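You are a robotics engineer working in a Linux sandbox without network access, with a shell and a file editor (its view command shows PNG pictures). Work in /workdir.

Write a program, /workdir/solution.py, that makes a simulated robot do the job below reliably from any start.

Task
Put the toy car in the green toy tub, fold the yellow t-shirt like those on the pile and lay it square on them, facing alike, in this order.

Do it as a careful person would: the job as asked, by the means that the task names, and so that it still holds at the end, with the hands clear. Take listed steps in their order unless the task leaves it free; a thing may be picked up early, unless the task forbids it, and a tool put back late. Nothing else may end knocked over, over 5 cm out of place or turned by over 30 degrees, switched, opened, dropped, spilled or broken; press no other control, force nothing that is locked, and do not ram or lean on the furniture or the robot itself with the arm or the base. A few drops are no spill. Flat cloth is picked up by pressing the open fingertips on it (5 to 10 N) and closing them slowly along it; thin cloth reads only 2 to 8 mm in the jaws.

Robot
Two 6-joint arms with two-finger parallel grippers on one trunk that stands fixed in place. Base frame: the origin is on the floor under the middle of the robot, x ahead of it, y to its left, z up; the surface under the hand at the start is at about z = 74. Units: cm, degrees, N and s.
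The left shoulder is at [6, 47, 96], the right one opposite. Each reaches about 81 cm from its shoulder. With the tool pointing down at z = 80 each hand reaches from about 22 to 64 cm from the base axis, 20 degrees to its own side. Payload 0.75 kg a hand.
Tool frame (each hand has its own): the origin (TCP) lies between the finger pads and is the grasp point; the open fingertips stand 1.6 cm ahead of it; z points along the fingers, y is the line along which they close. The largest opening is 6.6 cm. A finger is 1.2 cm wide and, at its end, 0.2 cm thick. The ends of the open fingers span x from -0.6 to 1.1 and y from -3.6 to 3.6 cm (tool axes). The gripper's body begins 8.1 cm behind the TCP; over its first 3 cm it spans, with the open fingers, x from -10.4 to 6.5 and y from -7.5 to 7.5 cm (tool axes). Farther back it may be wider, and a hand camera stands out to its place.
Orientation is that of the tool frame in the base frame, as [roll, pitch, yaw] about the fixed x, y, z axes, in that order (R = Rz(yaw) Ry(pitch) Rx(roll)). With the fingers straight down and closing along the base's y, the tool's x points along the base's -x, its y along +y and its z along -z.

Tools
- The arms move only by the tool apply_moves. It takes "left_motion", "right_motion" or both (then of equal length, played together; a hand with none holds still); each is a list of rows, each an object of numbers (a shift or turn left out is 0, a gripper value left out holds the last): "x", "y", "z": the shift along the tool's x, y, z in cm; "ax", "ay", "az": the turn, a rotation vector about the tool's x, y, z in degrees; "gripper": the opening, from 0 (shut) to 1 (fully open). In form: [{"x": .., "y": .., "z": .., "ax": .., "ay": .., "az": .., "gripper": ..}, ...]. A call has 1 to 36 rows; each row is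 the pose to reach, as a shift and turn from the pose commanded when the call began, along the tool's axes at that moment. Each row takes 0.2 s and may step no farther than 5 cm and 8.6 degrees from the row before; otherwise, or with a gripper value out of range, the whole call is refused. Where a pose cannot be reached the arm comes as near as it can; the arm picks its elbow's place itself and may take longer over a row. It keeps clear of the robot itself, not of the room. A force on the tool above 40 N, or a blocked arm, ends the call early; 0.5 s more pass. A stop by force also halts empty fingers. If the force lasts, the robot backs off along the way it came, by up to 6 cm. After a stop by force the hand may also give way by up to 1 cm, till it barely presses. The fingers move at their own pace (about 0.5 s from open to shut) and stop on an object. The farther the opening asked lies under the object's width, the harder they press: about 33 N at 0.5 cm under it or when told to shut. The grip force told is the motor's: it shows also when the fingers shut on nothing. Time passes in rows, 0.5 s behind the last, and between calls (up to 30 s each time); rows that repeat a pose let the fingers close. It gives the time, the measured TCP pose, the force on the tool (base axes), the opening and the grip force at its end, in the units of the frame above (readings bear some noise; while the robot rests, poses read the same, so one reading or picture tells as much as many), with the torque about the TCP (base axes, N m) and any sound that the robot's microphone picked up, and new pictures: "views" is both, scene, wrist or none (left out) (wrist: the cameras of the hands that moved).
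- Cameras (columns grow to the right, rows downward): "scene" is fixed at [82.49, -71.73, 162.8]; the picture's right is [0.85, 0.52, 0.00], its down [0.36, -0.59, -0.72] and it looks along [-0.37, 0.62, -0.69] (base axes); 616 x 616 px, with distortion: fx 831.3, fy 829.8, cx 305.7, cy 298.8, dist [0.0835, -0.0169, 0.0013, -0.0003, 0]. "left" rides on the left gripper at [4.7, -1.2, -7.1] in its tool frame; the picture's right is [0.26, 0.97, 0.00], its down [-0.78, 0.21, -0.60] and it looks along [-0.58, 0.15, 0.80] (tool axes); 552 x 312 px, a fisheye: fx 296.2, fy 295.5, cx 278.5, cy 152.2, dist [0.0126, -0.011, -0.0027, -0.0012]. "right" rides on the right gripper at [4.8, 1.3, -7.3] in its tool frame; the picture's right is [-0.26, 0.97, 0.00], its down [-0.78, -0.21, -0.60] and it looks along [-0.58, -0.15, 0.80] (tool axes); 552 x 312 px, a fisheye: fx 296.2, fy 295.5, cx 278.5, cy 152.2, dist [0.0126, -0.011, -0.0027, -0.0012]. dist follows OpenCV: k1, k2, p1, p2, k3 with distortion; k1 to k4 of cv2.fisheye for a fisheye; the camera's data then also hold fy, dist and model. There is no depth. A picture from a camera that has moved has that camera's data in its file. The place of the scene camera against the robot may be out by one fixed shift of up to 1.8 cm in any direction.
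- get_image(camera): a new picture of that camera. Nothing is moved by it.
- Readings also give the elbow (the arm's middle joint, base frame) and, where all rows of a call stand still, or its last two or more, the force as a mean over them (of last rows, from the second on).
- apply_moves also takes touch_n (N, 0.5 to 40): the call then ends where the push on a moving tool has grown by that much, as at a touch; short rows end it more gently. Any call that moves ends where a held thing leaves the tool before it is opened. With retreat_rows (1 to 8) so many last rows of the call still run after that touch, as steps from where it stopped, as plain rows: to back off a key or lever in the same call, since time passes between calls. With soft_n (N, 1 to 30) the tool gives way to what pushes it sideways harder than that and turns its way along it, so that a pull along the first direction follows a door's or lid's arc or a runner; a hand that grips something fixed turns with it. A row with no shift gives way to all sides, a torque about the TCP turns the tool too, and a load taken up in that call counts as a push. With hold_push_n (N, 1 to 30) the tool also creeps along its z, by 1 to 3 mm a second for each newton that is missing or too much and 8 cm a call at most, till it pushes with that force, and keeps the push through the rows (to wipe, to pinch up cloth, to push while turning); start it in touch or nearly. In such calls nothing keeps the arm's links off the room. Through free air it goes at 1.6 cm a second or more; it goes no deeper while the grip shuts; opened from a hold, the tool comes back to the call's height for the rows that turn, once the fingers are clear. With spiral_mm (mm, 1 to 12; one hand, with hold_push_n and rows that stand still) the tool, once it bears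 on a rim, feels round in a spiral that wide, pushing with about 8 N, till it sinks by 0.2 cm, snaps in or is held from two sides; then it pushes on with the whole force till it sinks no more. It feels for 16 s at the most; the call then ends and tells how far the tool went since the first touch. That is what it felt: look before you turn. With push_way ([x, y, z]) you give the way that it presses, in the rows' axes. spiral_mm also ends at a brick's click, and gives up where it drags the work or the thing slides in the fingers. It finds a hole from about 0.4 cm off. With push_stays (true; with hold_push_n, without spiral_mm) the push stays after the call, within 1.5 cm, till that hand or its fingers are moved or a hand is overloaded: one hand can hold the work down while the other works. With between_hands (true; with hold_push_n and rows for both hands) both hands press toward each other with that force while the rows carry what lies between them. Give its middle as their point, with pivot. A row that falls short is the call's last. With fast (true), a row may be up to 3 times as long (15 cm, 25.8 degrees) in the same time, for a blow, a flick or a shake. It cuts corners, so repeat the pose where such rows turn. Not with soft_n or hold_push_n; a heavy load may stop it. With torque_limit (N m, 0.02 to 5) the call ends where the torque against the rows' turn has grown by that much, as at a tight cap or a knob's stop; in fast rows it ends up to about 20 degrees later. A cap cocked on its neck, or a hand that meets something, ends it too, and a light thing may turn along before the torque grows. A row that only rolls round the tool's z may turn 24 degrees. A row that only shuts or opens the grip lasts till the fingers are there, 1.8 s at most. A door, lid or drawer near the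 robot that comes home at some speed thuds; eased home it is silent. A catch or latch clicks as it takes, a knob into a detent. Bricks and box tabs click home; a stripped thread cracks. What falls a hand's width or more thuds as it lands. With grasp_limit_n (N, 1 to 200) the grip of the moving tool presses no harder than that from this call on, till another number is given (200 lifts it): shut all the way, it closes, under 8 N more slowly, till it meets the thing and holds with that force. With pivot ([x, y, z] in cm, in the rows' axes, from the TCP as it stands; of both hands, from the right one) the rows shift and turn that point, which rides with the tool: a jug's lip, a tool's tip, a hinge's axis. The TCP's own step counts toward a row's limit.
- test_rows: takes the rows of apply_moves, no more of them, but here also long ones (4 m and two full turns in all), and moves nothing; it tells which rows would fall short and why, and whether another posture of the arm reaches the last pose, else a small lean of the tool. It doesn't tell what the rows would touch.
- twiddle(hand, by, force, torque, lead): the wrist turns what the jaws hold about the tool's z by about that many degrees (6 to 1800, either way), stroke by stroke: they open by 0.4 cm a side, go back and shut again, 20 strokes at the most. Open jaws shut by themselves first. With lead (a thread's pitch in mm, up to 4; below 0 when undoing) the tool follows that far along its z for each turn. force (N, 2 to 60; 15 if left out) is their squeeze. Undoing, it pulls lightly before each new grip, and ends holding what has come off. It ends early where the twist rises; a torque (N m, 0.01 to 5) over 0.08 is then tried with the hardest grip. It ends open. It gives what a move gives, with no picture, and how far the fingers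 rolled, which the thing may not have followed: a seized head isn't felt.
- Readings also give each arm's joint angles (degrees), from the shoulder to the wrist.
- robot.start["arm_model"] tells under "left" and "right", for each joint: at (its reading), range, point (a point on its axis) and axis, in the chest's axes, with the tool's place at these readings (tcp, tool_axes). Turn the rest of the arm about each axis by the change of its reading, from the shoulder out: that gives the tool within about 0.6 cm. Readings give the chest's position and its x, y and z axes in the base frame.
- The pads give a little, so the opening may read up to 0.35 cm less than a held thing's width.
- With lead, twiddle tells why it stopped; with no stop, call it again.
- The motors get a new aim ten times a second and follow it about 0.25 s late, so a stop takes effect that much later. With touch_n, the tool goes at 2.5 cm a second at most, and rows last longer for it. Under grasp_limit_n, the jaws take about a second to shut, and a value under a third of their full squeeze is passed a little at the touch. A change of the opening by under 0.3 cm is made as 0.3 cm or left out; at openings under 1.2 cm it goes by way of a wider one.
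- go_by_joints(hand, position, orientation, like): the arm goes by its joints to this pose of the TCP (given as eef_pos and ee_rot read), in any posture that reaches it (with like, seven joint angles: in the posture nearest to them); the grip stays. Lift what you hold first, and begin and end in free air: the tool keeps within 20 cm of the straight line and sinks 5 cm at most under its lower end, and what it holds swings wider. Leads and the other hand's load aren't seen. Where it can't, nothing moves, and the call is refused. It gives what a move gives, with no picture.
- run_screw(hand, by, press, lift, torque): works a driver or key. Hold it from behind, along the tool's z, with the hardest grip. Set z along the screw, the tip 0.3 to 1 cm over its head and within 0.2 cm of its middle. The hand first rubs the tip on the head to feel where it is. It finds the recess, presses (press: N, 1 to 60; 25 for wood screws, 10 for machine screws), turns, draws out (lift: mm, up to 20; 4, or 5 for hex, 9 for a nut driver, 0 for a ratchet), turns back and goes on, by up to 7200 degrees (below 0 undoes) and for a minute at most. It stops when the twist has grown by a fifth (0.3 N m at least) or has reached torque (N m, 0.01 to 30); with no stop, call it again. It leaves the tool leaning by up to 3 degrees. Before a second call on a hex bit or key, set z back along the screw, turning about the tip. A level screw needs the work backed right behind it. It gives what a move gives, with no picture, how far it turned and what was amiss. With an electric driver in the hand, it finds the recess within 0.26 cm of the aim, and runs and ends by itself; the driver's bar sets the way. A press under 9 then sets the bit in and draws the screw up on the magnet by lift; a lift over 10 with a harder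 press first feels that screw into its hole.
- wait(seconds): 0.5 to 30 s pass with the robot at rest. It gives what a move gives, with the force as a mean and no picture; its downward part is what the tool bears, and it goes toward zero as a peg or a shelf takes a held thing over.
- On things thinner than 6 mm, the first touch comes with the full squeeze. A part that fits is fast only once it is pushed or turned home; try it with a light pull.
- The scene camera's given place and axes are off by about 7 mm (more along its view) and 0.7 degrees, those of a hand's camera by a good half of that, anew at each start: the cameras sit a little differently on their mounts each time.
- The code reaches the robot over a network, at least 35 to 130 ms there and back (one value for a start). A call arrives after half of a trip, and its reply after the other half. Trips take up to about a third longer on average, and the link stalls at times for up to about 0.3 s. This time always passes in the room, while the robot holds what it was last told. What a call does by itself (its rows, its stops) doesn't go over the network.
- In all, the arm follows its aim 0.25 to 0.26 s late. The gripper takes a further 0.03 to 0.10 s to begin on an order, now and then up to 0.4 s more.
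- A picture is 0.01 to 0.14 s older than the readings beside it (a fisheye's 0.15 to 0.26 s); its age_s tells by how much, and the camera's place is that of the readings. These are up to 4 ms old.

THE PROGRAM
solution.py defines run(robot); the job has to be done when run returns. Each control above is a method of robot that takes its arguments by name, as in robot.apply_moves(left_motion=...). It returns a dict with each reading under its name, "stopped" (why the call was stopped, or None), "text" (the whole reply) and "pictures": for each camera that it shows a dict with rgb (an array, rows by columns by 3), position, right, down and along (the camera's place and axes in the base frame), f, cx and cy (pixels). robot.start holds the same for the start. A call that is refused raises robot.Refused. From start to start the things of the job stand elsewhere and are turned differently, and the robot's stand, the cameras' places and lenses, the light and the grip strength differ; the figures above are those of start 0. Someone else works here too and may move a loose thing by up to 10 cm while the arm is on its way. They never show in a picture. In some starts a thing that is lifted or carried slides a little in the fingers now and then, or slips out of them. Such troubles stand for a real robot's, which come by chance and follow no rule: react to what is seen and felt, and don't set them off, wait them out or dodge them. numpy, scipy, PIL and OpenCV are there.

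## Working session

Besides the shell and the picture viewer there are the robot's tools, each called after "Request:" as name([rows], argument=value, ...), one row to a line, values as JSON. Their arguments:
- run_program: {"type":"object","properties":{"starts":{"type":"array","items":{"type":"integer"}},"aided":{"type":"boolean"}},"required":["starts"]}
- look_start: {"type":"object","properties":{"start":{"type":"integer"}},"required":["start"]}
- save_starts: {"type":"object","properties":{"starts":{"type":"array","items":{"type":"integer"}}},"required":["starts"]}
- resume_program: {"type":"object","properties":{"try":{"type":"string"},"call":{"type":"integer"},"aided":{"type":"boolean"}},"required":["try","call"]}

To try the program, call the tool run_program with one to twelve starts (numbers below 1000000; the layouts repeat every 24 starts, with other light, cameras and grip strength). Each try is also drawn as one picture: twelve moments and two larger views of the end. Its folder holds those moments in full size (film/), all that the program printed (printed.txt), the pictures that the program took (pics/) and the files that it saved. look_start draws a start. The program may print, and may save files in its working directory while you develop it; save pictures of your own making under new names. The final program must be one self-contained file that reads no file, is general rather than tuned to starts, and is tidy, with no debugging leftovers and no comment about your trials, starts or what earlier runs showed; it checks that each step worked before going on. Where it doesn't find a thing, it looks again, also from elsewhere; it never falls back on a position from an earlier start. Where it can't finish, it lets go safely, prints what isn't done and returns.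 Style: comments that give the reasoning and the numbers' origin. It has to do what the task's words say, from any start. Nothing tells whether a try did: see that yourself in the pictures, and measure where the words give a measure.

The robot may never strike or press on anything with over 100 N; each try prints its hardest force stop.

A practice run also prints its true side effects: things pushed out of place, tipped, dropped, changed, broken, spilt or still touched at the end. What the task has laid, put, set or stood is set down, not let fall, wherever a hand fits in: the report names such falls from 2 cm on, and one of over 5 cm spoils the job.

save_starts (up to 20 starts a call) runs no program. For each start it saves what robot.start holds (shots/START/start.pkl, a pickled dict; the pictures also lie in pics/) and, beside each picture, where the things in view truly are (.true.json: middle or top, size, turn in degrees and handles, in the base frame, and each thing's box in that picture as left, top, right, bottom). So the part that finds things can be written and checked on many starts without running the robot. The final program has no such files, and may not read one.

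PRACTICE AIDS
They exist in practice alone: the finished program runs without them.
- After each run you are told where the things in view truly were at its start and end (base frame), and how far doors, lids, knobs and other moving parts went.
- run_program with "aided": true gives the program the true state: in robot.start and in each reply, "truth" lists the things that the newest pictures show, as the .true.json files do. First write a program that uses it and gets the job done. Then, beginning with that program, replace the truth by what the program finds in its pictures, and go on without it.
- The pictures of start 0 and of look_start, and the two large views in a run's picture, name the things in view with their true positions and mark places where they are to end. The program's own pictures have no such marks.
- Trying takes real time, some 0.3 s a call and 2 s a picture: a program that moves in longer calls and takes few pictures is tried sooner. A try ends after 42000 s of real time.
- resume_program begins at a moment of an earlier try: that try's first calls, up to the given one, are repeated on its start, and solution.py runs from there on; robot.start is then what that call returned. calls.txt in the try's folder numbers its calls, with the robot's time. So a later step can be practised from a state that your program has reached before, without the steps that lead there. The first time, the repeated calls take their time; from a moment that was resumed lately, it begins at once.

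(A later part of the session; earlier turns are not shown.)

```bash
cd /workdir && for f in dev/src/e*.py; do echo "#### $f"; cat $f; done
```

```text
#### dev/src/e_shirt.py

# ---------------------------------------------------------------- the shirt

CLOTH = TABLE + 0.25        # top of the flat shirt
PLY = 0.08                  # what one ply adds to the opening of the shut jaws
# The flat shirt's outline as measured on it: `a` from the middle of the hem, `b` across.
SHIRT = mirrored([(0, 0), (0, 16.62), (26.4, 16.6), (24.9, 20.5), (34.3, 26.4), (39.85, 16.7),
                  (44.3, 6.3), (45.1, 5.45), (43.8, 2.9), (43.55, 0)])
SLEEVES = {-1: SHIRT[2:6], 1: SHIRT[14:18]}     # by side: -1 is right, 1 is left
COLLAR = SHIRT[6:14]
# The outline of a shirt of the pile, about its middle, with the collar at the far end.
FOLDED = mirrored([(-10.85, 0), (-10.65, 5.5), (-10.1, 7.7), (-9, 8.3), (0, 8.8), (8, 8.95), (9.15, 8.2),
                   (10, 6), (10.85, 5), (10.15, 3), (9.85, 0)])
STATIONS = np.arange(2.0, 41.0, 4.0)            # where along the shirt its side edges are measured


def side_profile(edge, frame, side, stations):
    """How far out the cloth reaches on that side at each station; nan where it isn't seen."""
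    points, normals = frame.local(edge[0]), edge[1] @ frame.axes.T
    points = points[(side * normals[:, 1] > 0.4) & (np.abs(points[:, 1]) < 32)]
    groups = [side * points[np.abs(points[:, 0] - a) < 2, 1] for a in stations]
    return np.array([np.percentile(group, 75) if len(group) > 3 else np.nan for group in groups])


def end_of(edge, frame, way, across=(0, 7)):
    """Where the cloth ends toward `way` (1 far, -1 near) in a band of |b|; nan if it isn't seen."""
    points, normals = frame.local(edge[0]), edge[1] @ frame.axes.T
    band = (np.abs(points[:, 1]) >= across[0]) & (np.abs(points[:, 1]) <= across[1])
    ends = points[(way * normals[:, 0] > 0.5) & band & (np.abs(points[:, 0] - 22) < 45), 0]
    return float(np.median(ends)) if len(ends) > 5 else np.nan


def centred(edge, frame, stations):
    """The frame moved onto the line midway between the two side edges."""
    for _ in range(2):
        middle = (side_profile(edge, frame, 1, stations) - side_profile(edge, frame, -1, stations)) / 2
        seen = np.isfinite(middle)
        if seen.sum() >= 3:
            slope, offset = theilslopes(middle[seen], stations[seen])[:2]
            frame = frame.moved(0, offset, np.degrees(np.arctan(slope)))
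    return frame


def enclosing(points, yaw):
    """The smallest rectangle about the points that lies within 40 degrees of `yaw`: the frame
    at its middle, its length and its width."""
    def box(frame):
        low, high = np.percentile(frame.local(points), [0.5, 99.5], axis=0)     # without strays
        return frame.moved(*(low + high) / 2), *(high - low)

    return min((box(Frame([0, 0], yaw + turn)) for turn in np.arange(-40, 40, 0.5)), key=lambda b: b[1] * b[2])


class ShirtJob:
    """Folds the shirt and lays it on the pile."""

    PINCH = 4.5     # opening for a pinch: narrower ones often take only the upper of the two plies
    MARGIN = 0.8    # the outer fingertip stands this far inside the edge; both have to be on cloth
    REACH = 69.0    # how far from the shoulder the leaning hand can pinch on the table

    def __init__(self, arm, scene, shirt, views):
        self.arm, self.scene, self.shirt, self.views = arm, scene, shirt, views
        self.outline = SHIRT        # the part of the outline that still lies as it is known
        self.pile = self.right_fold = None

    def fold(self):
        self.find_pile()
        self.fold_side(-1)
        self.draw_near()
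        self.fold_side(1)
        self.fold_hem()

    def lay(self):
        self.find_pile()
        self.put_on_pile()
        self.square_up()

    # -- looking

    def find_pile(self):
        """The pile's frame: at its middle, `a` toward the collar."""
        views = [self.scene.picture(), self.arm.picture()]
        frame, view = PILE.locate(self.arm, views + self.views, 44)
        edge = seen_edge([view], "blue", PILE.height)
        # The collar's end is hollow: its tips stand 0.8 beyond the back of the neck.
        hollow = [end_of(edge, frame, way, (3.5, 6)) - end_of(edge, frame, way, (0, 2.5)) for way in (1, -1)]
        self.pile, share = register(FOLDED, edge, frame.moved(0, 0, 0 if sum(hollow) > 0 else 180), 3.0)
        self.arm.obstacles[PILE] = self.pile
        log('PILE', self.pile.origin, self.pile.yaw, share, np.array(hollow)); dev_truth('folded blue t-shirt')  #DEV
        dev_top('pile', view, self.pile, (-17, 17, -17, 17), PILE.height, .1, MARKS)  #DEV

    def look_at(self, a, b, distance=50.0):
        return self.arm.look(self.shirt.at(a, b), self.shirt.yaw, distance, 12)

    def track(self, *views):
        """Follow the shirt's sliding. Returns its seen edge."""
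        edge = seen_edge(views, "yellow", CLOTH + 0.1)
        fit = register(self.outline, edge, self.shirt)
        if fit[1] < 0.4:            # someone may have moved it, by up to 10 cm
            fit = max([fit] + [register(self.outline, edge, self.shirt.moved(*7 * heading(way)[:2]))
                               for way in range(0, 360, 45)], key=lambda fit: fit[1])
        self.shirt = fit[0]
        log('TRACK', self.shirt.origin, self.shirt.yaw, fit[1]); dev_truth('yellow t-shirt', self.shirt)  #DEV
        return edge

    # -- handling cloth

    def set_on(self, point, yaw, opening, force, roll=0.0):
        """Press the open fingertips on the cloth, the jaws closing across the azimuth `yaw`."""
        arm = self.arm
        tip, axes = arm.level_stance(point + 0.4 * UP, yaw, roll)
        arm.travel(arm.raised((tip, axes), tip[2] + 4), opening=opening)
        arm.move((tip + 0.3 * UP, axes), step=2, rest=1)
        aim = tip + 0.3 * UP + arm.shortfall(tip) * [1, 1, 0]
        # The push builds up with a time constant of about a second, and not while the jaws shut.
        arm.move((aim, axes), rest=9, **arm.pushing(force))

    def holds(self):
        """Empty jaws read 0, and each ply of cloth in them 0.08."""
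        return self.arm.opening() > PLY

    def pinch(self, point, yaw, opening, force=6, roll=0.0):
        """Pinch up a ridge of both plies. Returns where the fingertips stood, or None."""
        arm = self.arm
        self.set_on(point, yaw, opening, force, roll)
        if not arm.stay(6, opening=0, grasp_limit_n=30, **arm.pushing(force)):
            arm.stay(4)             # the rising ridge can be taken for a lost grip, which ends the call
        return self.lift(4)

    def scoop(self, edge, depth):
        """Slide the lower finger `depth` under the left edge that the frame `edge` lies on, and
        shut the jaws. Unlike a pinch, this hardly shifts the layers. Returns as `pinch`."""
        arm, gap = self.arm, 1.2
        # Rolled by 55 degrees, the jaws' middle is 2.0 beside and 2.9 over the lower fingertip.
        self.set_on(edge.at(0, gap - 2.0, TABLE + 2.9), edge.yaw, JAWS, 3, -55)
        tip, axes = np.append(arm.goal()[0][:2], arm.pose()[0][2] + 0.25), arm.goal()[1]
        lower = -np.sign(axes[2, 1]) * axes[:, 1]
        arm.move((tip, axes), step=0.4, rest=1)
        tip = tip - (gap + depth) * edge.left
        for _ in range(4):          # a fingertip that bears on the table sticks: ease it off until it slides
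            arm.move((tip, axes), step=0.7)
            log('LOW', edge.local(arm.pose()[0] + 3.5 * lower))  #DEV
            if edge.local(arm.pose()[0] + 3.5 * lower)[1] < 1.0 - depth:
                break
            tip = tip + 0.3 * UP
        # The hand follows the upper finger part of its way, lest the lower one plough the cloth up.
        for opening in np.linspace(JAWS, 0, 7)[1:]:
            arm.move((tip + P['still'] * (JAWS - opening) / 2 * lower + 0.4 * UP, axes), opening=opening, grasp_limit_n=30)
        arm.stay(3, opening=0, grasp_limit_n=30)
        return self.lift(7)

    def lift(self, plies):
        """Lift the shut jaws a little, and let go again if they hold fewer than `plies`."""
        arm = self.arm
        tip, axes = arm.pose()[0], arm.goal()[1]
        arm.move((np.append(arm.goal()[0][:2], tip[2] + 1.5), axes), step=1)
        for _ in range(2):          # jaws that dragged on the table stop short: shut them anew
            if arm.squeeze() < 10 + 5 * (plies < 7):
                arm.stay(1, opening=0.55)
                arm.stay(2, opening=0)
        log('PINCH', arm.opening(), arm.squeeze())  #DEV
        if arm.opening() > (plies - 0.7) * PLY:
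            return tip
        self.let_go(4.0)
        return None

    def lead(self, poses, step=2.0, turn=7.0):
        """Lead the held cloth through the poses. Returns whether it is still held."""
        for _ in range(3):
            if self.arm.move(*poses, step=step, turn=turn) or not self.holds():
                break
            here = self.arm.pose()[0]
            nearest = int(np.argmin([np.linalg.norm(tip - here) for tip, _ in poses]))
            poses = poses[min(nearest + 1, len(poses) - 1):]
        return self.holds()

    def let_go(self, opening=3.0):
        """Open, and draw the fingers off along their length."""
        arm = self.arm
        arm.stay(3, opening=opening)
        tip, axes = arm.goal()
        way = [arm.tilted(tip - back * axes[:, 2] + up * UP, axes, 58.5)[1] for back, up in ((4, 0), (4, 4))]
        arm.move(*[pose for pose in way if pose], step=2)

    def slide(self, wanted, touch, turn, force=4):
        """Press the open fingertips on the point `touch` (a, b, height) of the shirt and slide
        it along the table into the frame `wanted`. The jaws close across its azimuth plus `turn`."""
        arm, frame = self.arm, self.shirt
        self.set_on(frame.at(*touch), frame.yaw + turn, JAWS, force)
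        grip = frame.local(arm.pose()[0])
        slack = arm.goal()[0] - frame.at(*grip)
        shift, swing = wanted.origin - frame.origin, wrap(wanted.yaw - frame.yaw)
        frames = [Frame(frame.origin + shift * t, frame.yaw + swing * t) for t in np.linspace(0, 1, 5)[1:]]
        way = [arm.level_stance(place.at(*grip) + slack, place.yaw + turn) for place in frames]
        arm.move(*way, step=1.2, turn=3, rest=1, **arm.pushing(force))
        tip, axes = arm.goal()
        log('short', arm.shortfall(wanted.at(*grip)))  #DEV
        arm.move((tip + arm.shortfall(wanted.at(*grip)) * [1, 1, 0], axes), step=0.6, rest=1, **arm.pushing(force))
        arm.move(arm.raised((arm.pose()[0], axes), TABLE + 7), step=1.5)
        self.shirt = wanted

    def turn_over(self, start, end, height, yaws, roll):
        """The poses of an arch from `start` to `end`, along which the hand yaws and rolls."""
        return [self.arm.stance(start + (end - start) * t + UP * height * min(1, 1.15 * np.sin(np.pi * t)),
                                yaws[0] + (yaws[1] - yaws[0]) * t, roll * min(1, 1.3 * t))
                for t in np.linspace(0, 1, 13)[2:]]

    # -- folding

    def fold_side(self, side):
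        """Turn the hem's corner over, then lead the sleeve across, which takes the side along.
        Each look shows which of the two still lies out."""
        corner_tries = sleeve_tries = 0
        for _ in range(9):
            views = [self.look_at(19, 4 if side < 0 else 0)]
            profile = side_profile(self.track(*views), self.shirt, side, STATIONS)
            if sleeve_tries and np.isnan(profile[6:]).sum() > 1:        # a finger hides the sleeve
                views.append(self.look_at(32, side * 15, 38))
                profile = side_profile(self.track(*views), self.shirt, side, STATIONS)
            hem, sleeve = np.nanmax([0, *profile[:2]]), np.nanmax([0, *profile[6:]])
            log('PROFILE', side, profile.round(1).tolist()); dev_top('side%d' % side, views[0], self.shirt)  #DEV
            self.outline = SHIRT[6:] if side < 0 else np.vstack([self.right_fold, COLLAR])
            # Folded parts end at 9, and flaps narrower than 4 cm unroll. A wider pinch misses less.
            if hem > 12.5 or not corner_tries:
                edge = hem if 12.5 < hem < 15.5 else SHIRT[-2, 1]
                self.turn_corner(side, edge, min(JAWS, P['cw', side] + 0.7 * corner_tries))
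                corner_tries += 1
            elif not 0 < sleeve < 15 or not sleeve_tries:
                self.turn_sleeve(side, views[0], min(JAWS, P['sw', side] + 0.7 * sleeve_tries))
                sleeve_tries += 1
            else:
                break
        else:
            raise Unfinished("the shirt's %s side could not be folded" % ("left" if side > 0 else "right"))
        if side < 0:
            seen = np.isfinite(profile)
            self.right_fold = np.vstack([(0, 0), (0, 1 - profile[seen][0]), np.c_[STATIONS, -profile][seen]])
            self.outline = np.vstack([self.right_fold, SHIRT[6:]])

    def turn_corner(self, side, edge, opening):
        """Turn the corner of the hem, which reaches out to `edge`, onto the back."""
        shirt, a = self.shirt, P['ca', side]
        start = self.pinch(shirt.at(a, side * (edge - self.MARGIN - opening / 2)), shirt.yaw, opening)
        if start is not None:
            end = shirt.at(a, side * (P['cb', side] + opening - 4.5), TABLE + 3)
            self.lead(self.turn_over(start, end, 3, (shirt.yaw, shirt.yaw), side * 60), step=1.5)
            self.let_go()

    def turn_sleeve(self, side, overview, opening):
        edge = self.track(overview, self.look_at(32, side * 15, 38))
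        sleeve, share = register(SLEEVES[side], edge, self.shirt)
        log('SLEEVE', self.shirt.local(sleeve.at(30, side * 23)), sleeve.yaw - self.shirt.yaw, share)  #DEV
        low, high = np.abs(SHIRT[3:5])
        for along in np.arange(0.8, 0.35, -0.05):       # nearer the armpit if the arm is too short
            cuff = Frame(low + along * (high - low), azimuth(high - low))
            grasp, inner = cuff.at(0, -self.MARGIN - opening / 2), cuff.at(0, -self.MARGIN - opening)
            point = sleeve.at(grasp[0], side * grasp[1])
            if np.linalg.norm((point - self.arm.shoulder)[:2]) < self.REACH + 1:
                break
        log('ALONG', along, np.linalg.norm((point - self.arm.shoulder)[:2]))  #DEV
        start = self.pinch(point, sleeve.yaw + side * cuff.yaw, opening)
        if start is not None:
            end = self.shirt.at(inner[0] - 0.3, side * (2 * P['bf', side] - inner[1]), TABLE + 3.6)
            yaws = self.shirt.yaw + side * cuff.yaw * np.array([1, -1])
            self.lead(self.turn_over(start, end, 0.23 * np.linalg.norm(end - start), yaws, side * 60))
            self.let_go()

    def draw_near(self):
        """Slide the shirt to the right until its left cuff is in reach, or the pile is near.
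        The hand draws at the folded edge, level with the shirt's middle: pushed cloth buckles."""
        for _ in range(2):
            cuff = (self.shirt.at(32, 22) - self.arm.shoulder)[:2]
            needed = cuff[1] - np.sqrt(max(self.REACH ** 2 - cuff[0] ** 2, 0))
            corners = self.shirt.local([self.pile.at(a, b) for a, b in FOLDED])
            room = -corners[:, 1].max() - PILE.width / 2 - 3.5
            log('DRAG needed', needed, 'room', room)  #DEV
            way = min(needed, room)
            if way < 2.5:
                return
            self.slide(Frame(self.shirt.origin - [0, way], self.shirt.yaw), (21.2, -6.5, CLOTH), 90)
            self.track(self.look_at(19, 4))

    def measure_strip(self):
        """Put the shirt's frame on the axis of the folded strip. Returns how far off its neck is."""
        view = self.look_at(17, 0)
        edge = seen_edge([view], "yellow", CLOTH + 0.2)
        strip = centred(edge, self.shirt, STATIONS)
        hem, neck = end_of(edge, strip, -1, (0, 4)), end_of(edge, strip, 1, (0, 3))
        if np.isnan(hem + neck):
            raise Unfinished("the ends of the folded strip were not seen")
        self.shirt = strip.moved(hem, 0)
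        log('STRIP', self.shirt.origin, strip.yaw, 'neck', neck - hem, 'width', (side_profile(edge, self.shirt, 1, STATIONS) + side_profile(edge, self.shirt, -1, STATIONS)).round(1).tolist()); dev_top('strip', view, self.shirt); dev_truth('yellow t-shirt', self.shirt)  #DEV
        return neck - hem

    def fold_hem(self):
        """Lead the hem up to the collar."""
        arm, bite = self.arm, P['ha']
        for _ in range(6):
            neck, strip = self.measure_strip(), self.shirt
            if neck < 30:
                self.shirt = strip.moved(neck / 2, 0)
                return
            crowded = STAND[0] + 10.1 - strip.at(bite, 0)[0]        # room for the gripper's body
            if crowded > 0:
                self.slide(strip.moved(crowded + 1, 0), (30, 0, TABLE + 1), 0)
                continue
            start = self.pinch(strip.at(bite, 0), strip.yaw + 90, JAWS, 7, -5)
            if start is not None:
                a, goal = strip.local(start)[0], neck - P['hd'] - bite
                span, high = goal + P['ho'] - a, P['hh']
                way = []
                for t in np.linspace(0, 1, 17)[1:]:
                    height = 0.3 + (P['hz'] - 0.3) * t + min(high * min(1, P['hs'] * np.sin(np.pi * t)), P['hu'] * t * span)
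                    way.append(arm.stance(strip.at(a + span * t, 0, TABLE + height), strip.yaw + 90, P['hr'] * min(1, 5 * t), most=90))
                if P['ho']:
                    way.append(arm.stance(strip.at(goal, 0, TABLE + 3), strip.yaw + 90, P['hr'], most=90))
                dev_watch(strip)  #DEV
                for k0, k1 in ((0, 5), (5, 9), (9, 13), (13, 16), (16, 17)):  #DEV
                    if way[k0:k1]: self.lead(way[k0:k1], step=1.5); dev_hem(strip)  #DEV
                self.let_go()
                ARMS[0].park()  #DEV
                log('SLID', strip.local(TRUTH['yellow t-shirt']['neck'])[0] - neck if TRUTH else 0)  #DEV
            bite += 1.0
        raise Unfinished("the hem could not be folded up")

    def measure_packet(self, height, name='packet'):
        """Find the folded shirt: its frame then lies at its middle. Returns its length and width."""
        view = self.arm.look(self.shirt.at(0, 0, height), self.shirt.yaw, 44, 5)
        self.shirt, length, width = enclosing(seen_edge([view], "yellow", height)[0], self.shirt.yaw)
        log('PACKET', self.shirt.origin, self.shirt.yaw, 'size', length, width); dev_truth('yellow t-shirt', self.shirt)  #DEV
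        dev_top(name, view, self.shirt, (-18, 18, -18, 18), height, .1)  #DEV
        return length, width

    def line_up(self):
        """Slide the packet until it lies beside the pile, like the left page of an open book."""
        for tries_left in (3, 2, 1, 0):
            length, width = self.measure_packet(TABLE + 1, 'packet' if tries_left == 3 else 'lined')
            wanted, packet = self.pile.moved(length / 2 - 11.2, P['D']), self.shirt
            turn = wrap(wanted.yaw - packet.yaw)
            log('LINE', wanted.local(packet.origin), -turn)  #DEV
            if not tries_left or (np.all(np.abs(wanted.local(packet.origin)) < [0.8, 2.0]) and abs(turn) < 3):
                return length, width
            self.slide(wanted, (-4.5, 0, TABLE + 1.2), 0)

    def put_on_pile(self):
        for depth in P['gd'] + np.array([0, 1, 1.5, 2]):        # the deeper the grip, the more it creases
            length, width = self.line_up()
            edge = self.shirt.moved(P['ga'] - length / 2, width / 2)
            start = self.scoop(edge, depth)
            if start is not None and self.page_turn(start, width / 2 + edge.local(start)[1]):
                return
        raise Unfinished("the folded shirt could not be taken up")

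    def page_turn(self, start, offset):
        """Turn the packet, held `offset` left of its middle, over onto the pile, like a page.
        Returns whether it got there."""
        arm, pile = self.arm, self.pile
        a, b = pile.local(start)
        # A lean that the reach asked for is kept, or the packet would be twisted in its plane.
        # Over 20 degrees of it would lead the wrist through its stretched posture.
        lean = min(20.0, np.degrees(np.arcsin(arm.goal()[1][:, 2] @ pile.ahead)))
        far = -offset - P['over']
        marks = [(b, 4.5, -40), (b - 4, 8.5, 10), (b - 12, 10, 55), (6, 11.5, 55), (-1, 11, 55),
                 (far, 8.5, 55), (far + P['back'], 7.5, 55)]
        way = []
        for k, (b, height, roll) in enumerate(marks):
            tip = pile.at(a + (P['ga'] - 11.2 - a) * min(1, k / 3), b, TABLE + height)
            # Fingers that can't roll so far out press the cloth down on the pile, so they stay higher.
            lost = abs(roll - np.degrees(np.arcsin(arm.stance(tip, pile.yaw, roll, lean, 8)[1][2, 1])))
            way.append(arm.stance(tip + 1.3 * lost / 55 * UP, pile.yaw, roll, lean, 8))
        log('ROLLS', [round(np.degrees(np.arcsin(w[1][2, 1]))) for w in way], 'lean', lean, 'offset', offset)  #DEV
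        arrived = self.lead(way, step=1.5) or pile.local(arm.pose()[0])[1] < 0
        log('END off', pile.local(arm.pose()[0]), arm.pose()[0][2] - TABLE, arm.opening())  #DEV
        # The lower finger stays where it is as the jaws open, lest it drag the lower half out.
        tip, axes = arm.goal()
        tip = tip + 1.6 * np.sign(axes[2, 1]) * axes[:, 1]
        arm.move((tip, axes), opening=4.0, step=1.2, rest=2)
        arm.move(*[arm.raised((tip - out * pile.left, axes), tip[2] + up) for out, up in ((3, 0.5), (4, 6))], step=1.5)
        return arrived

    def square_up(self):
        """Stroke the upper half sideways until its collar end lies over the pile's, and check the result."""
        pile, top = self.pile, TABLE + 5.2
        for strokes_left in (2, 1, 0):
            self.shirt = pile
            length, width = self.measure_packet(top, 'laid')
            corners = pile.local([self.shirt.at(a * length / 2, b * width / 2) for a in (-1, 1) for b in (-1, 1)])
            view = self.arm.picture()
            edge = seen_edge([view], "yellow", top)
            left, right = (np.nanmean(side_profile(edge, pile, side, np.array([3.0, 6.5]))) for side in (1, -1))
            log('RESULT', pile.local(self.shirt.origin), wrap(self.shirt.yaw - pile.yaw), 'size', length, width, 'corners', (np.abs(corners) - [11, 9]).round(1).tolist(), 'LR', left, right); dev_truth('folded blue t-shirt')  #DEV
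            dev_top('end', view, pile, (-18, 18, -18, 18), TABLE + 5.2, .1, MARKS)  #DEV
            dev_side('side', self.arm.look(pile.at(0, 0, TABLE + 5), pile.yaw - 70, 30, 66), pile.at(0, 0, TABLE + 4), 16)  #DEV
            off = (left - right) / 2
            if not strokes_left or not off > P['tol']:
                break
            self.stroke(-np.sign(off), min(4.5, 1.5 + 1.7 * abs(off)))

    def stroke(self, side, length):
        """Draw the open fingertips lightly toward that side of the pile, 1.4 over its top."""
        def pose(b, height):
            return self.arm.level_stance(self.pile.at(1.5, side * b, TABLE + height), self.pile.yaw + 90)

        self.arm.travel(pose(4, 10), opening=JAWS)
        self.arm.move(pose(4, 7.5), step=1.5, rest=1)
        sag = np.clip(TABLE + 7.5 - self.arm.pose()[0][2], -0.3, 1.5)
        self.arm.move(pose(4, 5.6 + sag), step=1.0, rest=1)
        log('STROKE', side, length, sag, self.arm.pose()[0][2] - TABLE)  #DEV
        self.arm.move(pose(4 + length, 5.6 + sag), step=0.8)
        log('STROKE', self.pile.local(self.arm.pose()[0]), self.arm.pose()[0][2] - TABLE)  #DEV
        self.arm.move(pose(4 + length, 11), step=1.5)
```

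```bash
cd /workdir && for f in dev/src/f*.py dev/src/z*.py dev/build.py dev/xr.py dev/x/base.py dev/x/k2.py dev/see.sh dev/tops.py dev/rep.py dev/row.py dev/fk.sh; do echo "#### $f"; cat $f; done; ls runs 2>/dev/null | tail -20; ls
```

```text
#### dev/src/f_run.py


# ---------------------------------------------------------------- the job

def calibration_views(left, right, shirt):
    """Views of the shirt from many sides: a joint's offset shows only if they differ in its angle."""
    stops = {right: ((20, 0, 0, 48, 15), (28, 10, 35, 36, 30), (12, -10, 80, 36, 5), (30, -16, -35, 32, 5)),
             left: ((14, 10, -75, 38, 25), (28, 18, -25, 34, 10))}
    views = []
    for arm, other in ((right, None), (left, right)):
        if other:
            other.park()
        views += [arm.look(shirt.at(a, b), shirt.yaw + turn, distance, slant)
                  for a, b, turn, distance, slant in stops[arm]]
    return views


def survey(robot, left, right, scene):
    """Find the flat shirt, and use its known outline to calibrate both arms and the cameras.

    Returns the shirt's frame and the views.
    """
    views = [owner.view(robot.start) for owner in (scene, left, right)]
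    for place in search_places(right):
        plan = whole_table(views, "yellow", CLOTH, 1.0)
        if (plan.votes > 0).sum() > 400:        # a quarter of the flat shirt
            shirt = plan.best_match(SHIRT)
            views += calibration_views(left, right, shirt)
            shirt, misfits = calibrate(views, SHIRT, shirt, CLOTH)
            log('CALIB', np.round(misfits, 1), right.fault.round(1), shirt.origin, shirt.yaw); dev_truth('yellow t-shirt', shirt)  #DEV
            if np.median(misfits) < 2:          # a true fit leaves about half a pixel
                return shirt, views
            left.fault, right.fault, scene.fault = (0 * owner.fault for owner in (left, right, scene))
        left.park()
        views = [scene.picture(), right.look(np.append(place, CLOTH), 0, 50)]
    raise Unfinished("the flat shirt was not found")


def run(robot):
    dev_start(robot)  #DEV
    left, right, scene = Arm(robot, "left"), Arm(robot, "right"), SceneCamera(robot)
    CAMS.append(scene); ARMS.append(left); RIGHT.append(right)  #DEV
    left_to_do = "putting the car in the tub, folding the shirt and laying it on the pile"
    try:
        shirt, views = survey(robot, left, right, scene)
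        right.obstacles[TUB] = CarJob(left, scene).run()
        left_to_do = "folding the shirt and laying it on the pile"
        left.park()
        job = ShirtJob(right, scene, shirt, views)
        job.fold()
        left_to_do = "laying the folded shirt square on the pile"
        job.lay()
    except (Unfinished, robot.Refused) as trouble:
        print("Not done: %s (%s)" % (left_to_do, trouble))
        log('NOT DONE', trouble)  #DEV
    for arm in (right, left):
        try:
            arm.park()
        except (Unfinished, robot.Refused) as trouble:
            print("The %s hand could not be moved clear (%s)" % (arm.side, trouble))
#### dev/src/z_dev.py

# ---------------------------------------------------------------- dev only
import pickle, sys
_F = open('log.txt', 'w'); TRUTH = {}; LOG = []; NOW = [0.]
def log(*a): print(*[np.round(x, 2) if isinstance(x, (float, np.floating, np.ndarray)) else x for x in a], file=_F, flush=True)
def take(r):
    for t in r.get('truth') or []: TRUTH[t['name']] = t
def dev_call(arm, pose, options):
    r = arm.reply; h = arm.side; take(r); NOW[0] = r['time']; LOG.append(0)
    f = sys._getframe(1); names = []
    while f and len(names) < 2:
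        if f.f_code.co_name not in ('send', 'move', '<genexpr>', 'stay', 'travel'): names.append(f.f_code.co_name)
        f = f.f_back
    log(len(LOG), '<'.join(names), h[0], r['time'], np.round(pose[0], 1), 'err', np.round(arm.reading()[0] - pose[0], 1), 'F', r[h + '_force'], 'op', r[h + '_opening'], r[h + '_grasp_force'],
        (r['stopped'] or '')[:80], 'REACH' if 'out of reach' in r['text'] else '')
def dev_picture(arm, r): take(r); LOG.append(0)
def dev_top(name, view, frame, box=(-6, 50, -28, 28), z=74.5, res=.16, marks=()):
    A, B = np.meshgrid(np.arange(box[1], box[0], -res), np.arange(box[3], box[2], -res), indexing='ij')
    P = np.dstack([frame.origin + np.dstack([A, B]) @ frame.axes, np.full(A.shape, z)])
    im = np.ascontiguousarray(cv2.remap(view.rgb, view.pixels(P), None, cv2.INTER_CUBIC)[..., ::-1])
    for a, b in marks: cv2.circle(im, (int((box[3] - b) / res), int((box[1] - a) / res)), 1, (255, 0, 255), -1)
    cv2.imwrite('top_%03d_%s.png' % (len(LOG), name), im)
def dev_truth(name, frame=None):
    t = TRUTH.get(name)
    if t: log('  TRUTH', name, {k: v for k, v in t.items() if k not in ('name', 'box', 'foot_top_z')})
    if t and frame is not None and 'neck' in t: log('  TRUTH local', 'neck', frame.local(t['neck']), 'own', frame.local(t.get('own_corners', t['corners'])).round(1).tolist())
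def dev_side(name, v, point, radius):
    pos, ax = v.camera(); f = unit(point - pos); rt = unit(np.cross(f, UP)); dn = np.cross(f, rt); u, w = np.meshgrid(*[np.linspace(-radius, radius, 300)] * 2)
    cv2.imwrite('top_%03d_%s.png' % (len(LOG), name), cv2.remap(v.rgb, v.pixels(point + u[..., None] * rt + w[..., None] * dn), None, cv2.INTER_CUBIC)[..., ::-1])
CAMS = []
def dev_snap(name, point, radius):
    for c in CAMS: dev_side(name, c.picture(), point, radius)
MARKS = np.vstack([np.linspace(p, q, 4) for p, q in zip(FOLDED, FOLDED[1:])])
P = {}
def dev_start(robot):
    take(robot.start); g = np.random.default_rng(int(robot.start['pictures']['scene']['rgb'].sum()) % 100003 + SEED)
    U = lambda a, b: round(float(g.uniform(a, b)), 2); C = lambda *v: v[int(g.integers(len(v)))]
    Q = dev_params(U, C); P.update(Q); log('PARAMS', Q)
SEED = 0
ARMS = []
def dev_watch(strip):
    left = ARMS[0]; where = strip.at(18, 30, 89); f = unit(strip.at(24, 0, 79) - where); sight = unit(-left.lens); off = np.degrees(np.arctan2(-sight[0], sight[2]))
    left.travel(left.tilted(where, tool(azimuth(f), np.degrees(np.arccos(-f[2])) - off))[1], opening=JAWS)
def dev_hem(strip):
    dev_side('hem', ARMS[0].picture(), strip.at(strip.local(RIGHT[0].pose()[0])[0] - 2, 0, 80), 13)
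RIGHT = []
def dev_params(U, C):
    Q = dict(ha=2.2, hd=6.2, D=22, ga=U(10.6, 11.4), gd=1.5, still=.7, over=1.5, back=2.2, tol=1.0)
    Q.update(C(dict(V=0, hh=9.5, ho=0, hz=3, hs=1.15, hu=1.3, hr=80), dict(V=1, hh=9, ho=2.5, hz=5.5, hs=1.15, hu=1.1, hr=60),
               dict(V=2, hh=13, ho=1.5, hz=5, hs=1.3, hu=1.0, hr=70), dict(V=3, hh=6.5, ho=3, hz=7, hs=1.3, hu=1.1, hr=80)))
    for s in (-1, 1): Q.update({('ca', s): 6 if s > 0 else 5, ('cb', s): 4.7, ('cw', s): 4.5, ('sw', s): 3.5, ('bf', s): 9.55 - .4 * (s > 0)})
    return Q
#### dev/build.py
import glob,sys,re
final='final' in sys.argv
fs=sorted(glob.glob('/workdir/dev/src/*.py')); out=''
for f in fs:
    if final and f.endswith('z_dev.py'): continue
    out+=open(f).read()
if final: out=''.join(l for l in out.splitlines(True) if not l.rstrip().endswith('#DEV')); out=out.rstrip()+'\n'
open('/workdir/solution.py' if 'tmp' not in sys.argv else '/tmp/sol.py','w').write(out)
#### dev/xr.py
"""xr.py run start call exp V : builds an experiment for resume_program, state taken from that try's log"""
import sys,glob,pickle,base64,re,os
run,start,call,exp,V=sys.argv[1:6]; call=int(call)
first=pickle.load(open(f'/workdir/shots/{int(start)%24}/start.pkl','rb'))
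first={k:v for k,v in first.items() if k!='pictures'}|{'pictures':{c:{'position':list(map(float,p['position']))} for c,p in first['pictures'].items()}}
log=open(f'/workdir/runs/{run}_start{start}/log.txt').read()
fault=[float(x) for x in re.search(r'CALIB \[[^\]]*\] \[([^\]]*)\]',log).group(1).split()]
st=dict(first=first,fault=dict(right=fault,left=[0]*15),size=None)
for l in log.split('\n'):
    m=re.match(r'(\d+) \w+<',l)
    if m and int(m[1])>call: break
    n=[float(x) for x in re.findall(r'-?\d+\.?\d*',l)]
    if l.startswith('PILE'): st['pile']=n[:3]
    if l.startswith(('TRACK','STRIP','PACKET')): st['shirt']=n[:3]
    if l.startswith('PACKET'): st['size']=n[3:5]
print(st['pile'],st['shirt'],st['size'])
src=''.join(open(f).read() for f in sorted(glob.glob('/workdir/dev/src/*.py')))+'\nV = '+V+'\nSIZE = %r\nSTATE = %r\n'%(st['size'],base64.b64encode(pickle.dumps(st,2)))+open('/workdir/dev/x/base.py').read()+open('/workdir/dev/x/'+exp+'.py').read()
compile(src,'s','exec'); open('/workdir/solution.py','w').write(src)
os.system(f'python3 /workdir/dev/dry.py {int(start)%24}')
#### dev/x/base.py

# ---------------------------------------------------------------- experiment harness (dev only)
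import base64, os
class Proxy:
    def __init__(s, robot, first): s._r, s.start = robot, first
    def __getattr__(s, k): return getattr(s._r, k)
def restore(robot):
    global left, right, scene, job
    take(robot.start); st = pickle.loads(base64.b64decode(STATE)); px = Proxy(robot, st['first'])
    left, right, scene = Arm(px, 'left'), Arm(px, 'right'), SceneCamera(px)
    r = robot.wait(seconds=.5)
    for arm in (left, right): arm.reply = r; arm.aim = arm.reading(); arm.fault = np.array(st['fault'][arm.side], float); arm.grip = min(1, r[arm.side + '_opening'] / 6.5)
    job = ShirtJob(right, scene, Frame(st['shirt'][:2], st['shirt'][2])); job.pile = Frame(st['pile'][:2], st['pile'][2])
    log('RESUME', robot.start.get('time'), r['time']); return r['time'] - .5
def snap(name, point, radius=17, cams=('scene', 'left')):
    for cam in cams:
        v = {'scene': scene, 'left': left, 'right': right}[cam].picture(); pos, ax = v.camera()
        f = unit(point - pos); rt = unit(np.cross(f, UP)); dn = np.cross(f, rt); u, w = np.meshgrid(*[np.linspace(-radius, radius, 300)] * 2)
        cv2.imwrite('top_%03d_%s.png' % (len(LOG), name), cv2.remap(v.rgb, v.pixels(point + u[..., None] * rt + w[..., None] * dn), None, cv2.INTER_CUBIC)[..., ::-1])
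def observer(point, where):
    f = unit(point - where); sight = unit(-left.lens); off = np.degrees(np.arctan2(-sight[0], sight[2]))
    left.travel((np.array(where, float), tool(azimuth(f), np.degrees(np.arccos(-f[2])) - off)), opening=JAWS)
def top(name, frame, z, box=(-6, 30, -18, 18), marks=()):
    v = right.look(frame.at((box[0] + box[1]) / 2, 0, z), frame.yaw, 40 if box[1] < 40 else 50, 5 if box[1] < 40 else 12); dev_top(name, v, frame, box, z, .12, marks)
    t = TRUTH.get('yellow t-shirt'); log('TOP', name, 'top_z', t['top_z'], 'centre', frame.local(t['centre']), t['centre'][2], 'neck', frame.local(t['neck']), t['neck'][2], 'own', np.c_[frame.local(t['own_corners']), np.array(t['own_corners'])[:, 2]].round(1).tolist(), 'corners', frame.local(t['corners']).round(1).tolist()); return v
#### dev/x/k2.py

def run(robot):
    restore(robot); log('VARIANT', V); CAMS.append(scene); pile, packet, arm = job.pile, job.shirt, right; length, width = SIZE
    Q = dict(ga=11.3, tilt=50, gap=1.2, under=2.6, ow=6.6, far=None, back=2.2, ze=8.5, zb=7.5, z1=10, z2=11.5, z3=11, still=0, lift=.1, out=3, up=.5, r=55, keep=1.6); Q.update(V); along = Q['ga']
    observer(pile.at(0, 14, 78), np.array([27, -14, 92.]))
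    def see(name, point):
        if name not in Q.get('see', 'slid grip mid'): return
        dev_side('own', arm.picture(), arm.pose()[0] + 3 * arm.pose()[1][:, 2], 9); snap(name, point, 13, ('left',))
    t = np.radians(Q['tilt']); h = Q['ow'] / 2 + .2; edge = packet.moved(along - length / 2, width / 2)
    job.set_on(edge.at(0, Q['gap'] - h * np.cos(t), TABLE + h * np.sin(t)), edge.yaw, Q['ow'], 3, -Q['tilt'])
    z0 = arm.pose()[0][2]; tip, axes = np.append(arm.goal()[0][:2], z0 + Q['lift']), arm.goal()[1]; low = -np.sign(axes[2, 1]) * axes[:, 1]
    arm.move((tip, axes), step=.4, rest=1); log('LOW', edge.local(arm.pose()[0] + h * low), arm.pose()[0][2] - z0)
    tip = tip - (Q['gap'] + Q['under']) * edge.left
    arm.move((tip, axes), step=.7); log('LOW', edge.local(arm.pose()[0] + h * low), arm.pose()[0][2] - z0)
    see('slid', edge.at(0, -3, 76))
    if Q['still']:
        for w in np.linspace(Q['ow'], 0, 7)[1:]:
            arm.move((tip + low * (Q['ow'] - w) / 2 * Q['still'] + .4 * UP, axes), opening=w, grasp_limit_n=30)
    arm.stay(3, opening=0, grasp_limit_n=30)
    start = job.lift(4); log('AT', edge.local(start))
    see('grip', edge.at(0, -3, 76))
    a, b = pile.local(start); far = Q['far'] or Q['under'] - width / 2 - .8 - 2.1 * Q['still']
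    marks = [(b, 4.5, -Q['tilt'] + 15), (b - 4, 8.5, 10), (b - 12, Q['z1'], 55), (6, Q['z2'], 55), (-1, Q['z3'], 55), (far, Q['ze'], Q['r']), (far + Q['back'], Q['zb'], Q['r'])]
    way = [arm.stance(pile.at(a + (along - 11.2 - a) * min(1, k / 3), b, TABLE + z), pile.yaw, roll, Q.get('lean', 8)) for k, (b, z, roll) in enumerate(marks)]
    job.lead(way[:4], step=1.5); see('mid', pile.at(0, 10, 80))
    job.lead(way[4:6], step=1.5); see('far', pile.at(0, -3, 80))
    job.lead(way[6:], step=1.5); see('back', pile.at(0, -3, 80))
    log('END off', pile.local(arm.pose()[0]), arm.pose()[0][2] - TABLE, arm.opening())
    tip, axes = arm.goal(); tip = tip + Q['keep'] * np.sign(axes[2, 1]) * axes[:, 1]
    arm.move((tip, axes), opening=4.0, step=1.2, rest=2); see('open', pile.at(0, -3, 80))
    arm.move(*[arm.raised((tip - out * pile.left, axes), tip[2] + up) for out, up in ((Q['out'], Q['up']), (Q['out'] + 1, 6))], step=1.5)
    left.park(); job.shirt = pile; job.inspect()
    for a, b0, b1, z in Q.get('stroke', ()):
        at = lambda b, z: arm.level_stance(pile.at(a, b, TABLE + z), pile.yaw + 90)
        arm.travel(at(b0, 10), opening=JAWS); arm.move(at(b0, z), step=1.5, rest=1); log('LOW stroke', arm.pose()[0][2] - TABLE, arm.reply['right_force'])
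        arm.move(at(b1, z), step=.8); log('LOW stroke', pile.local(arm.pose()[0]), arm.pose()[0][2] - TABLE, arm.reply['right_force']); arm.move(at(b1, 11), step=1.5)
        job.shirt = pile; job.inspect()
#### dev/see.sh
#!/bin/bash
cd /workdir; grep -hE "^(VAR|LOW|AT|PINCH|END|RES)|top_z|REACH|stopped" runs/$1_*/log.txt | sed "s/'centre.*'top_z/top_z/; s/, 'own.*//" | cut -c1-150
#### dev/tops.py
import sys,cv2,glob,numpy as np,os
# usage: tops.py run names(comma) height [starts]
run,names,h=sys.argv[1],sys.argv[2].split(','),int(sys.argv[3]); rows=[]
dirs=[f'/workdir/runs/{run}_start{s}' for s in sys.argv[4:]] or sorted(glob.glob(f'/workdir/runs/{run}_start*'),key=lambda d:int(d.split('start')[-1]))
for d in dirs:
    ims=[]
    for f in sorted(glob.glob(d+'/top_*.png')):
        n=os.path.basename(f)[8:-4]
        if n in names:
            im=cv2.imread(f); s=h/im.shape[0]; im=cv2.resize(im,None,fx=s,fy=s,interpolation=cv2.INTER_AREA if s<1 else cv2.INTER_CUBIC)[:h]
            t=d.split('start')[-1]+' '+os.path.basename(f)[4:-4]; cv2.putText(im,t,(2,12),0,.42,(255,255,255),3); cv2.putText(im,t,(2,12),0,.42,(0,0,200),1); ims.append(im)
    if ims: rows.append(np.hstack(ims))
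W=max(r.shape[1] for r in rows); per=max(1,int(os.environ.get('W',1500))//W)
rows=[cv2.copyMakeBorder(r,0,0,0,W-r.shape[1],0) for r in rows]
while len(rows)%per: rows.append(np.zeros_like(rows[0]))
cv2.imwrite('/workdir/dev/s.jpg',np.vstack([np.hstack(rows[i:i+per]) for i in range(0,len(rows),per)]),[1,88])
#### dev/rep.py
import glob,re,ast,sys
keys=sys.argv[2].split(',') if len(sys.argv)>2 else []
for d in sorted(glob.glob(f'/workdir/runs/{sys.argv[1]}_start*'),key=lambda d:int(d.split('start')[-1])):
    L=open(d+'/log.txt').read().split('\n'); g=lambda k:[l[len(k):].strip() for l in L if l.startswith(k)]
    P=ast.literal_eval(g('PARAMS')[0]) if g('PARAMS') else {}; sq=lambda s:re.sub(r'\s+',' ',s)
    pk=[re.search(r'size (\S+) (\S+)',l).groups() for l in g('PACKET')]
    print(d.split('start')[-1],' '.join('%s=%g'%(k,round(P[k],1)) for k in keys if k in P),'| p',' '.join(l.split()[-2] for l in g('PINCH')),'| slid',*g('SLID'),'| low',len(g('LOW')),sq(' '.join(g('ROLLS')).split(']')[-1]),'pk',*(pk[0] if pk else ()),'REACH'*any('REACH' in l for l in L),*g('NOT DONE'))
    tz=None
    for l in L:
        m=re.search(r"TRUTH yellow.*'top_z': ([\d.]+)",l)
        if m: tz=m[1]
        if l.startswith('RESULT'): print('     ',sq(l[7:]).replace('corners ','').replace(', ',','),'top',tz)
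#### dev/row.py
import sys,cv2,glob,numpy as np,os
# row.py height cols run1 run2 ... : all top_*.png of these runs, a new row per run
h,cols=int(sys.argv[1]),int(sys.argv[2]); rows=[]; only=os.environ.get('N','').split(',') if os.environ.get('N') else None
for r in sys.argv[3:]:
  for d in sorted(glob.glob(f'/workdir/runs/{r}*' if '_' not in r else f'/workdir/runs/{r}')):
    ims=[]
    for f in sorted(glob.glob(d+'/top_*.png')):
        if only and os.path.basename(f)[8:-4] not in only: continue
        im=cv2.imread(f); im=cv2.resize(im,(h,h),interpolation=cv2.INTER_AREA); t=os.path.basename(d).replace('start','')+' '+os.path.basename(f)[4:-4]
        cv2.putText(im,t,(2,12),0,.42,(255,255,255),3); cv2.putText(im,t,(2,12),0,.42,(0,0,200),1); ims.append(im)
    while len(ims)%cols and not os.environ.get('F'): ims.append(np.zeros((h,h,3),np.uint8))
    rows+=ims
while len(rows)%cols: rows.append(np.zeros((h,h,3),np.uint8))
cv2.imwrite('/workdir/dev/s.jpg',np.vstack([np.hstack(rows[i:i+cols]) for i in range(0,len(rows),cols)]),[1,88])
#### dev/fk.sh
#!/bin/bash
# dry run of solution.py on the given layouts (default all), in parallel; prints warnings and chosen log lines
L=${L:-$(seq 0 23)}
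echo $L | tr ' ' '\n' | xargs -P $(nproc) -I{} sh -c 'FK=/tmp/fk/{} OMP_NUM_THREADS=1 OPENBLAS_NUM_THREADS=1 python3 /workdir/dev/fake.py {} > /tmp/fk/out{}.txt 2>&1'
for n in $L; do echo "$(tail -4 /tmp/fk/out$n.txt | tr '\n' ' ') $(grep -hE "${1:-NOT DONE}" /tmp/fk/$n/log.txt 2>/dev/null | tr '\n' ' ')" | cut -c1-260; done
043_start31
043_start35
043_start36
043_start37
043_start38
043_start40
043_start45
043_start47
044_start48
044_start50
044_start51
044_start53
044_start54
044_start55
044_start59
044_start60
044_start61
044_start62
044_start66
044_start71
dev
pics
runs
shots
solution.py
start0
```

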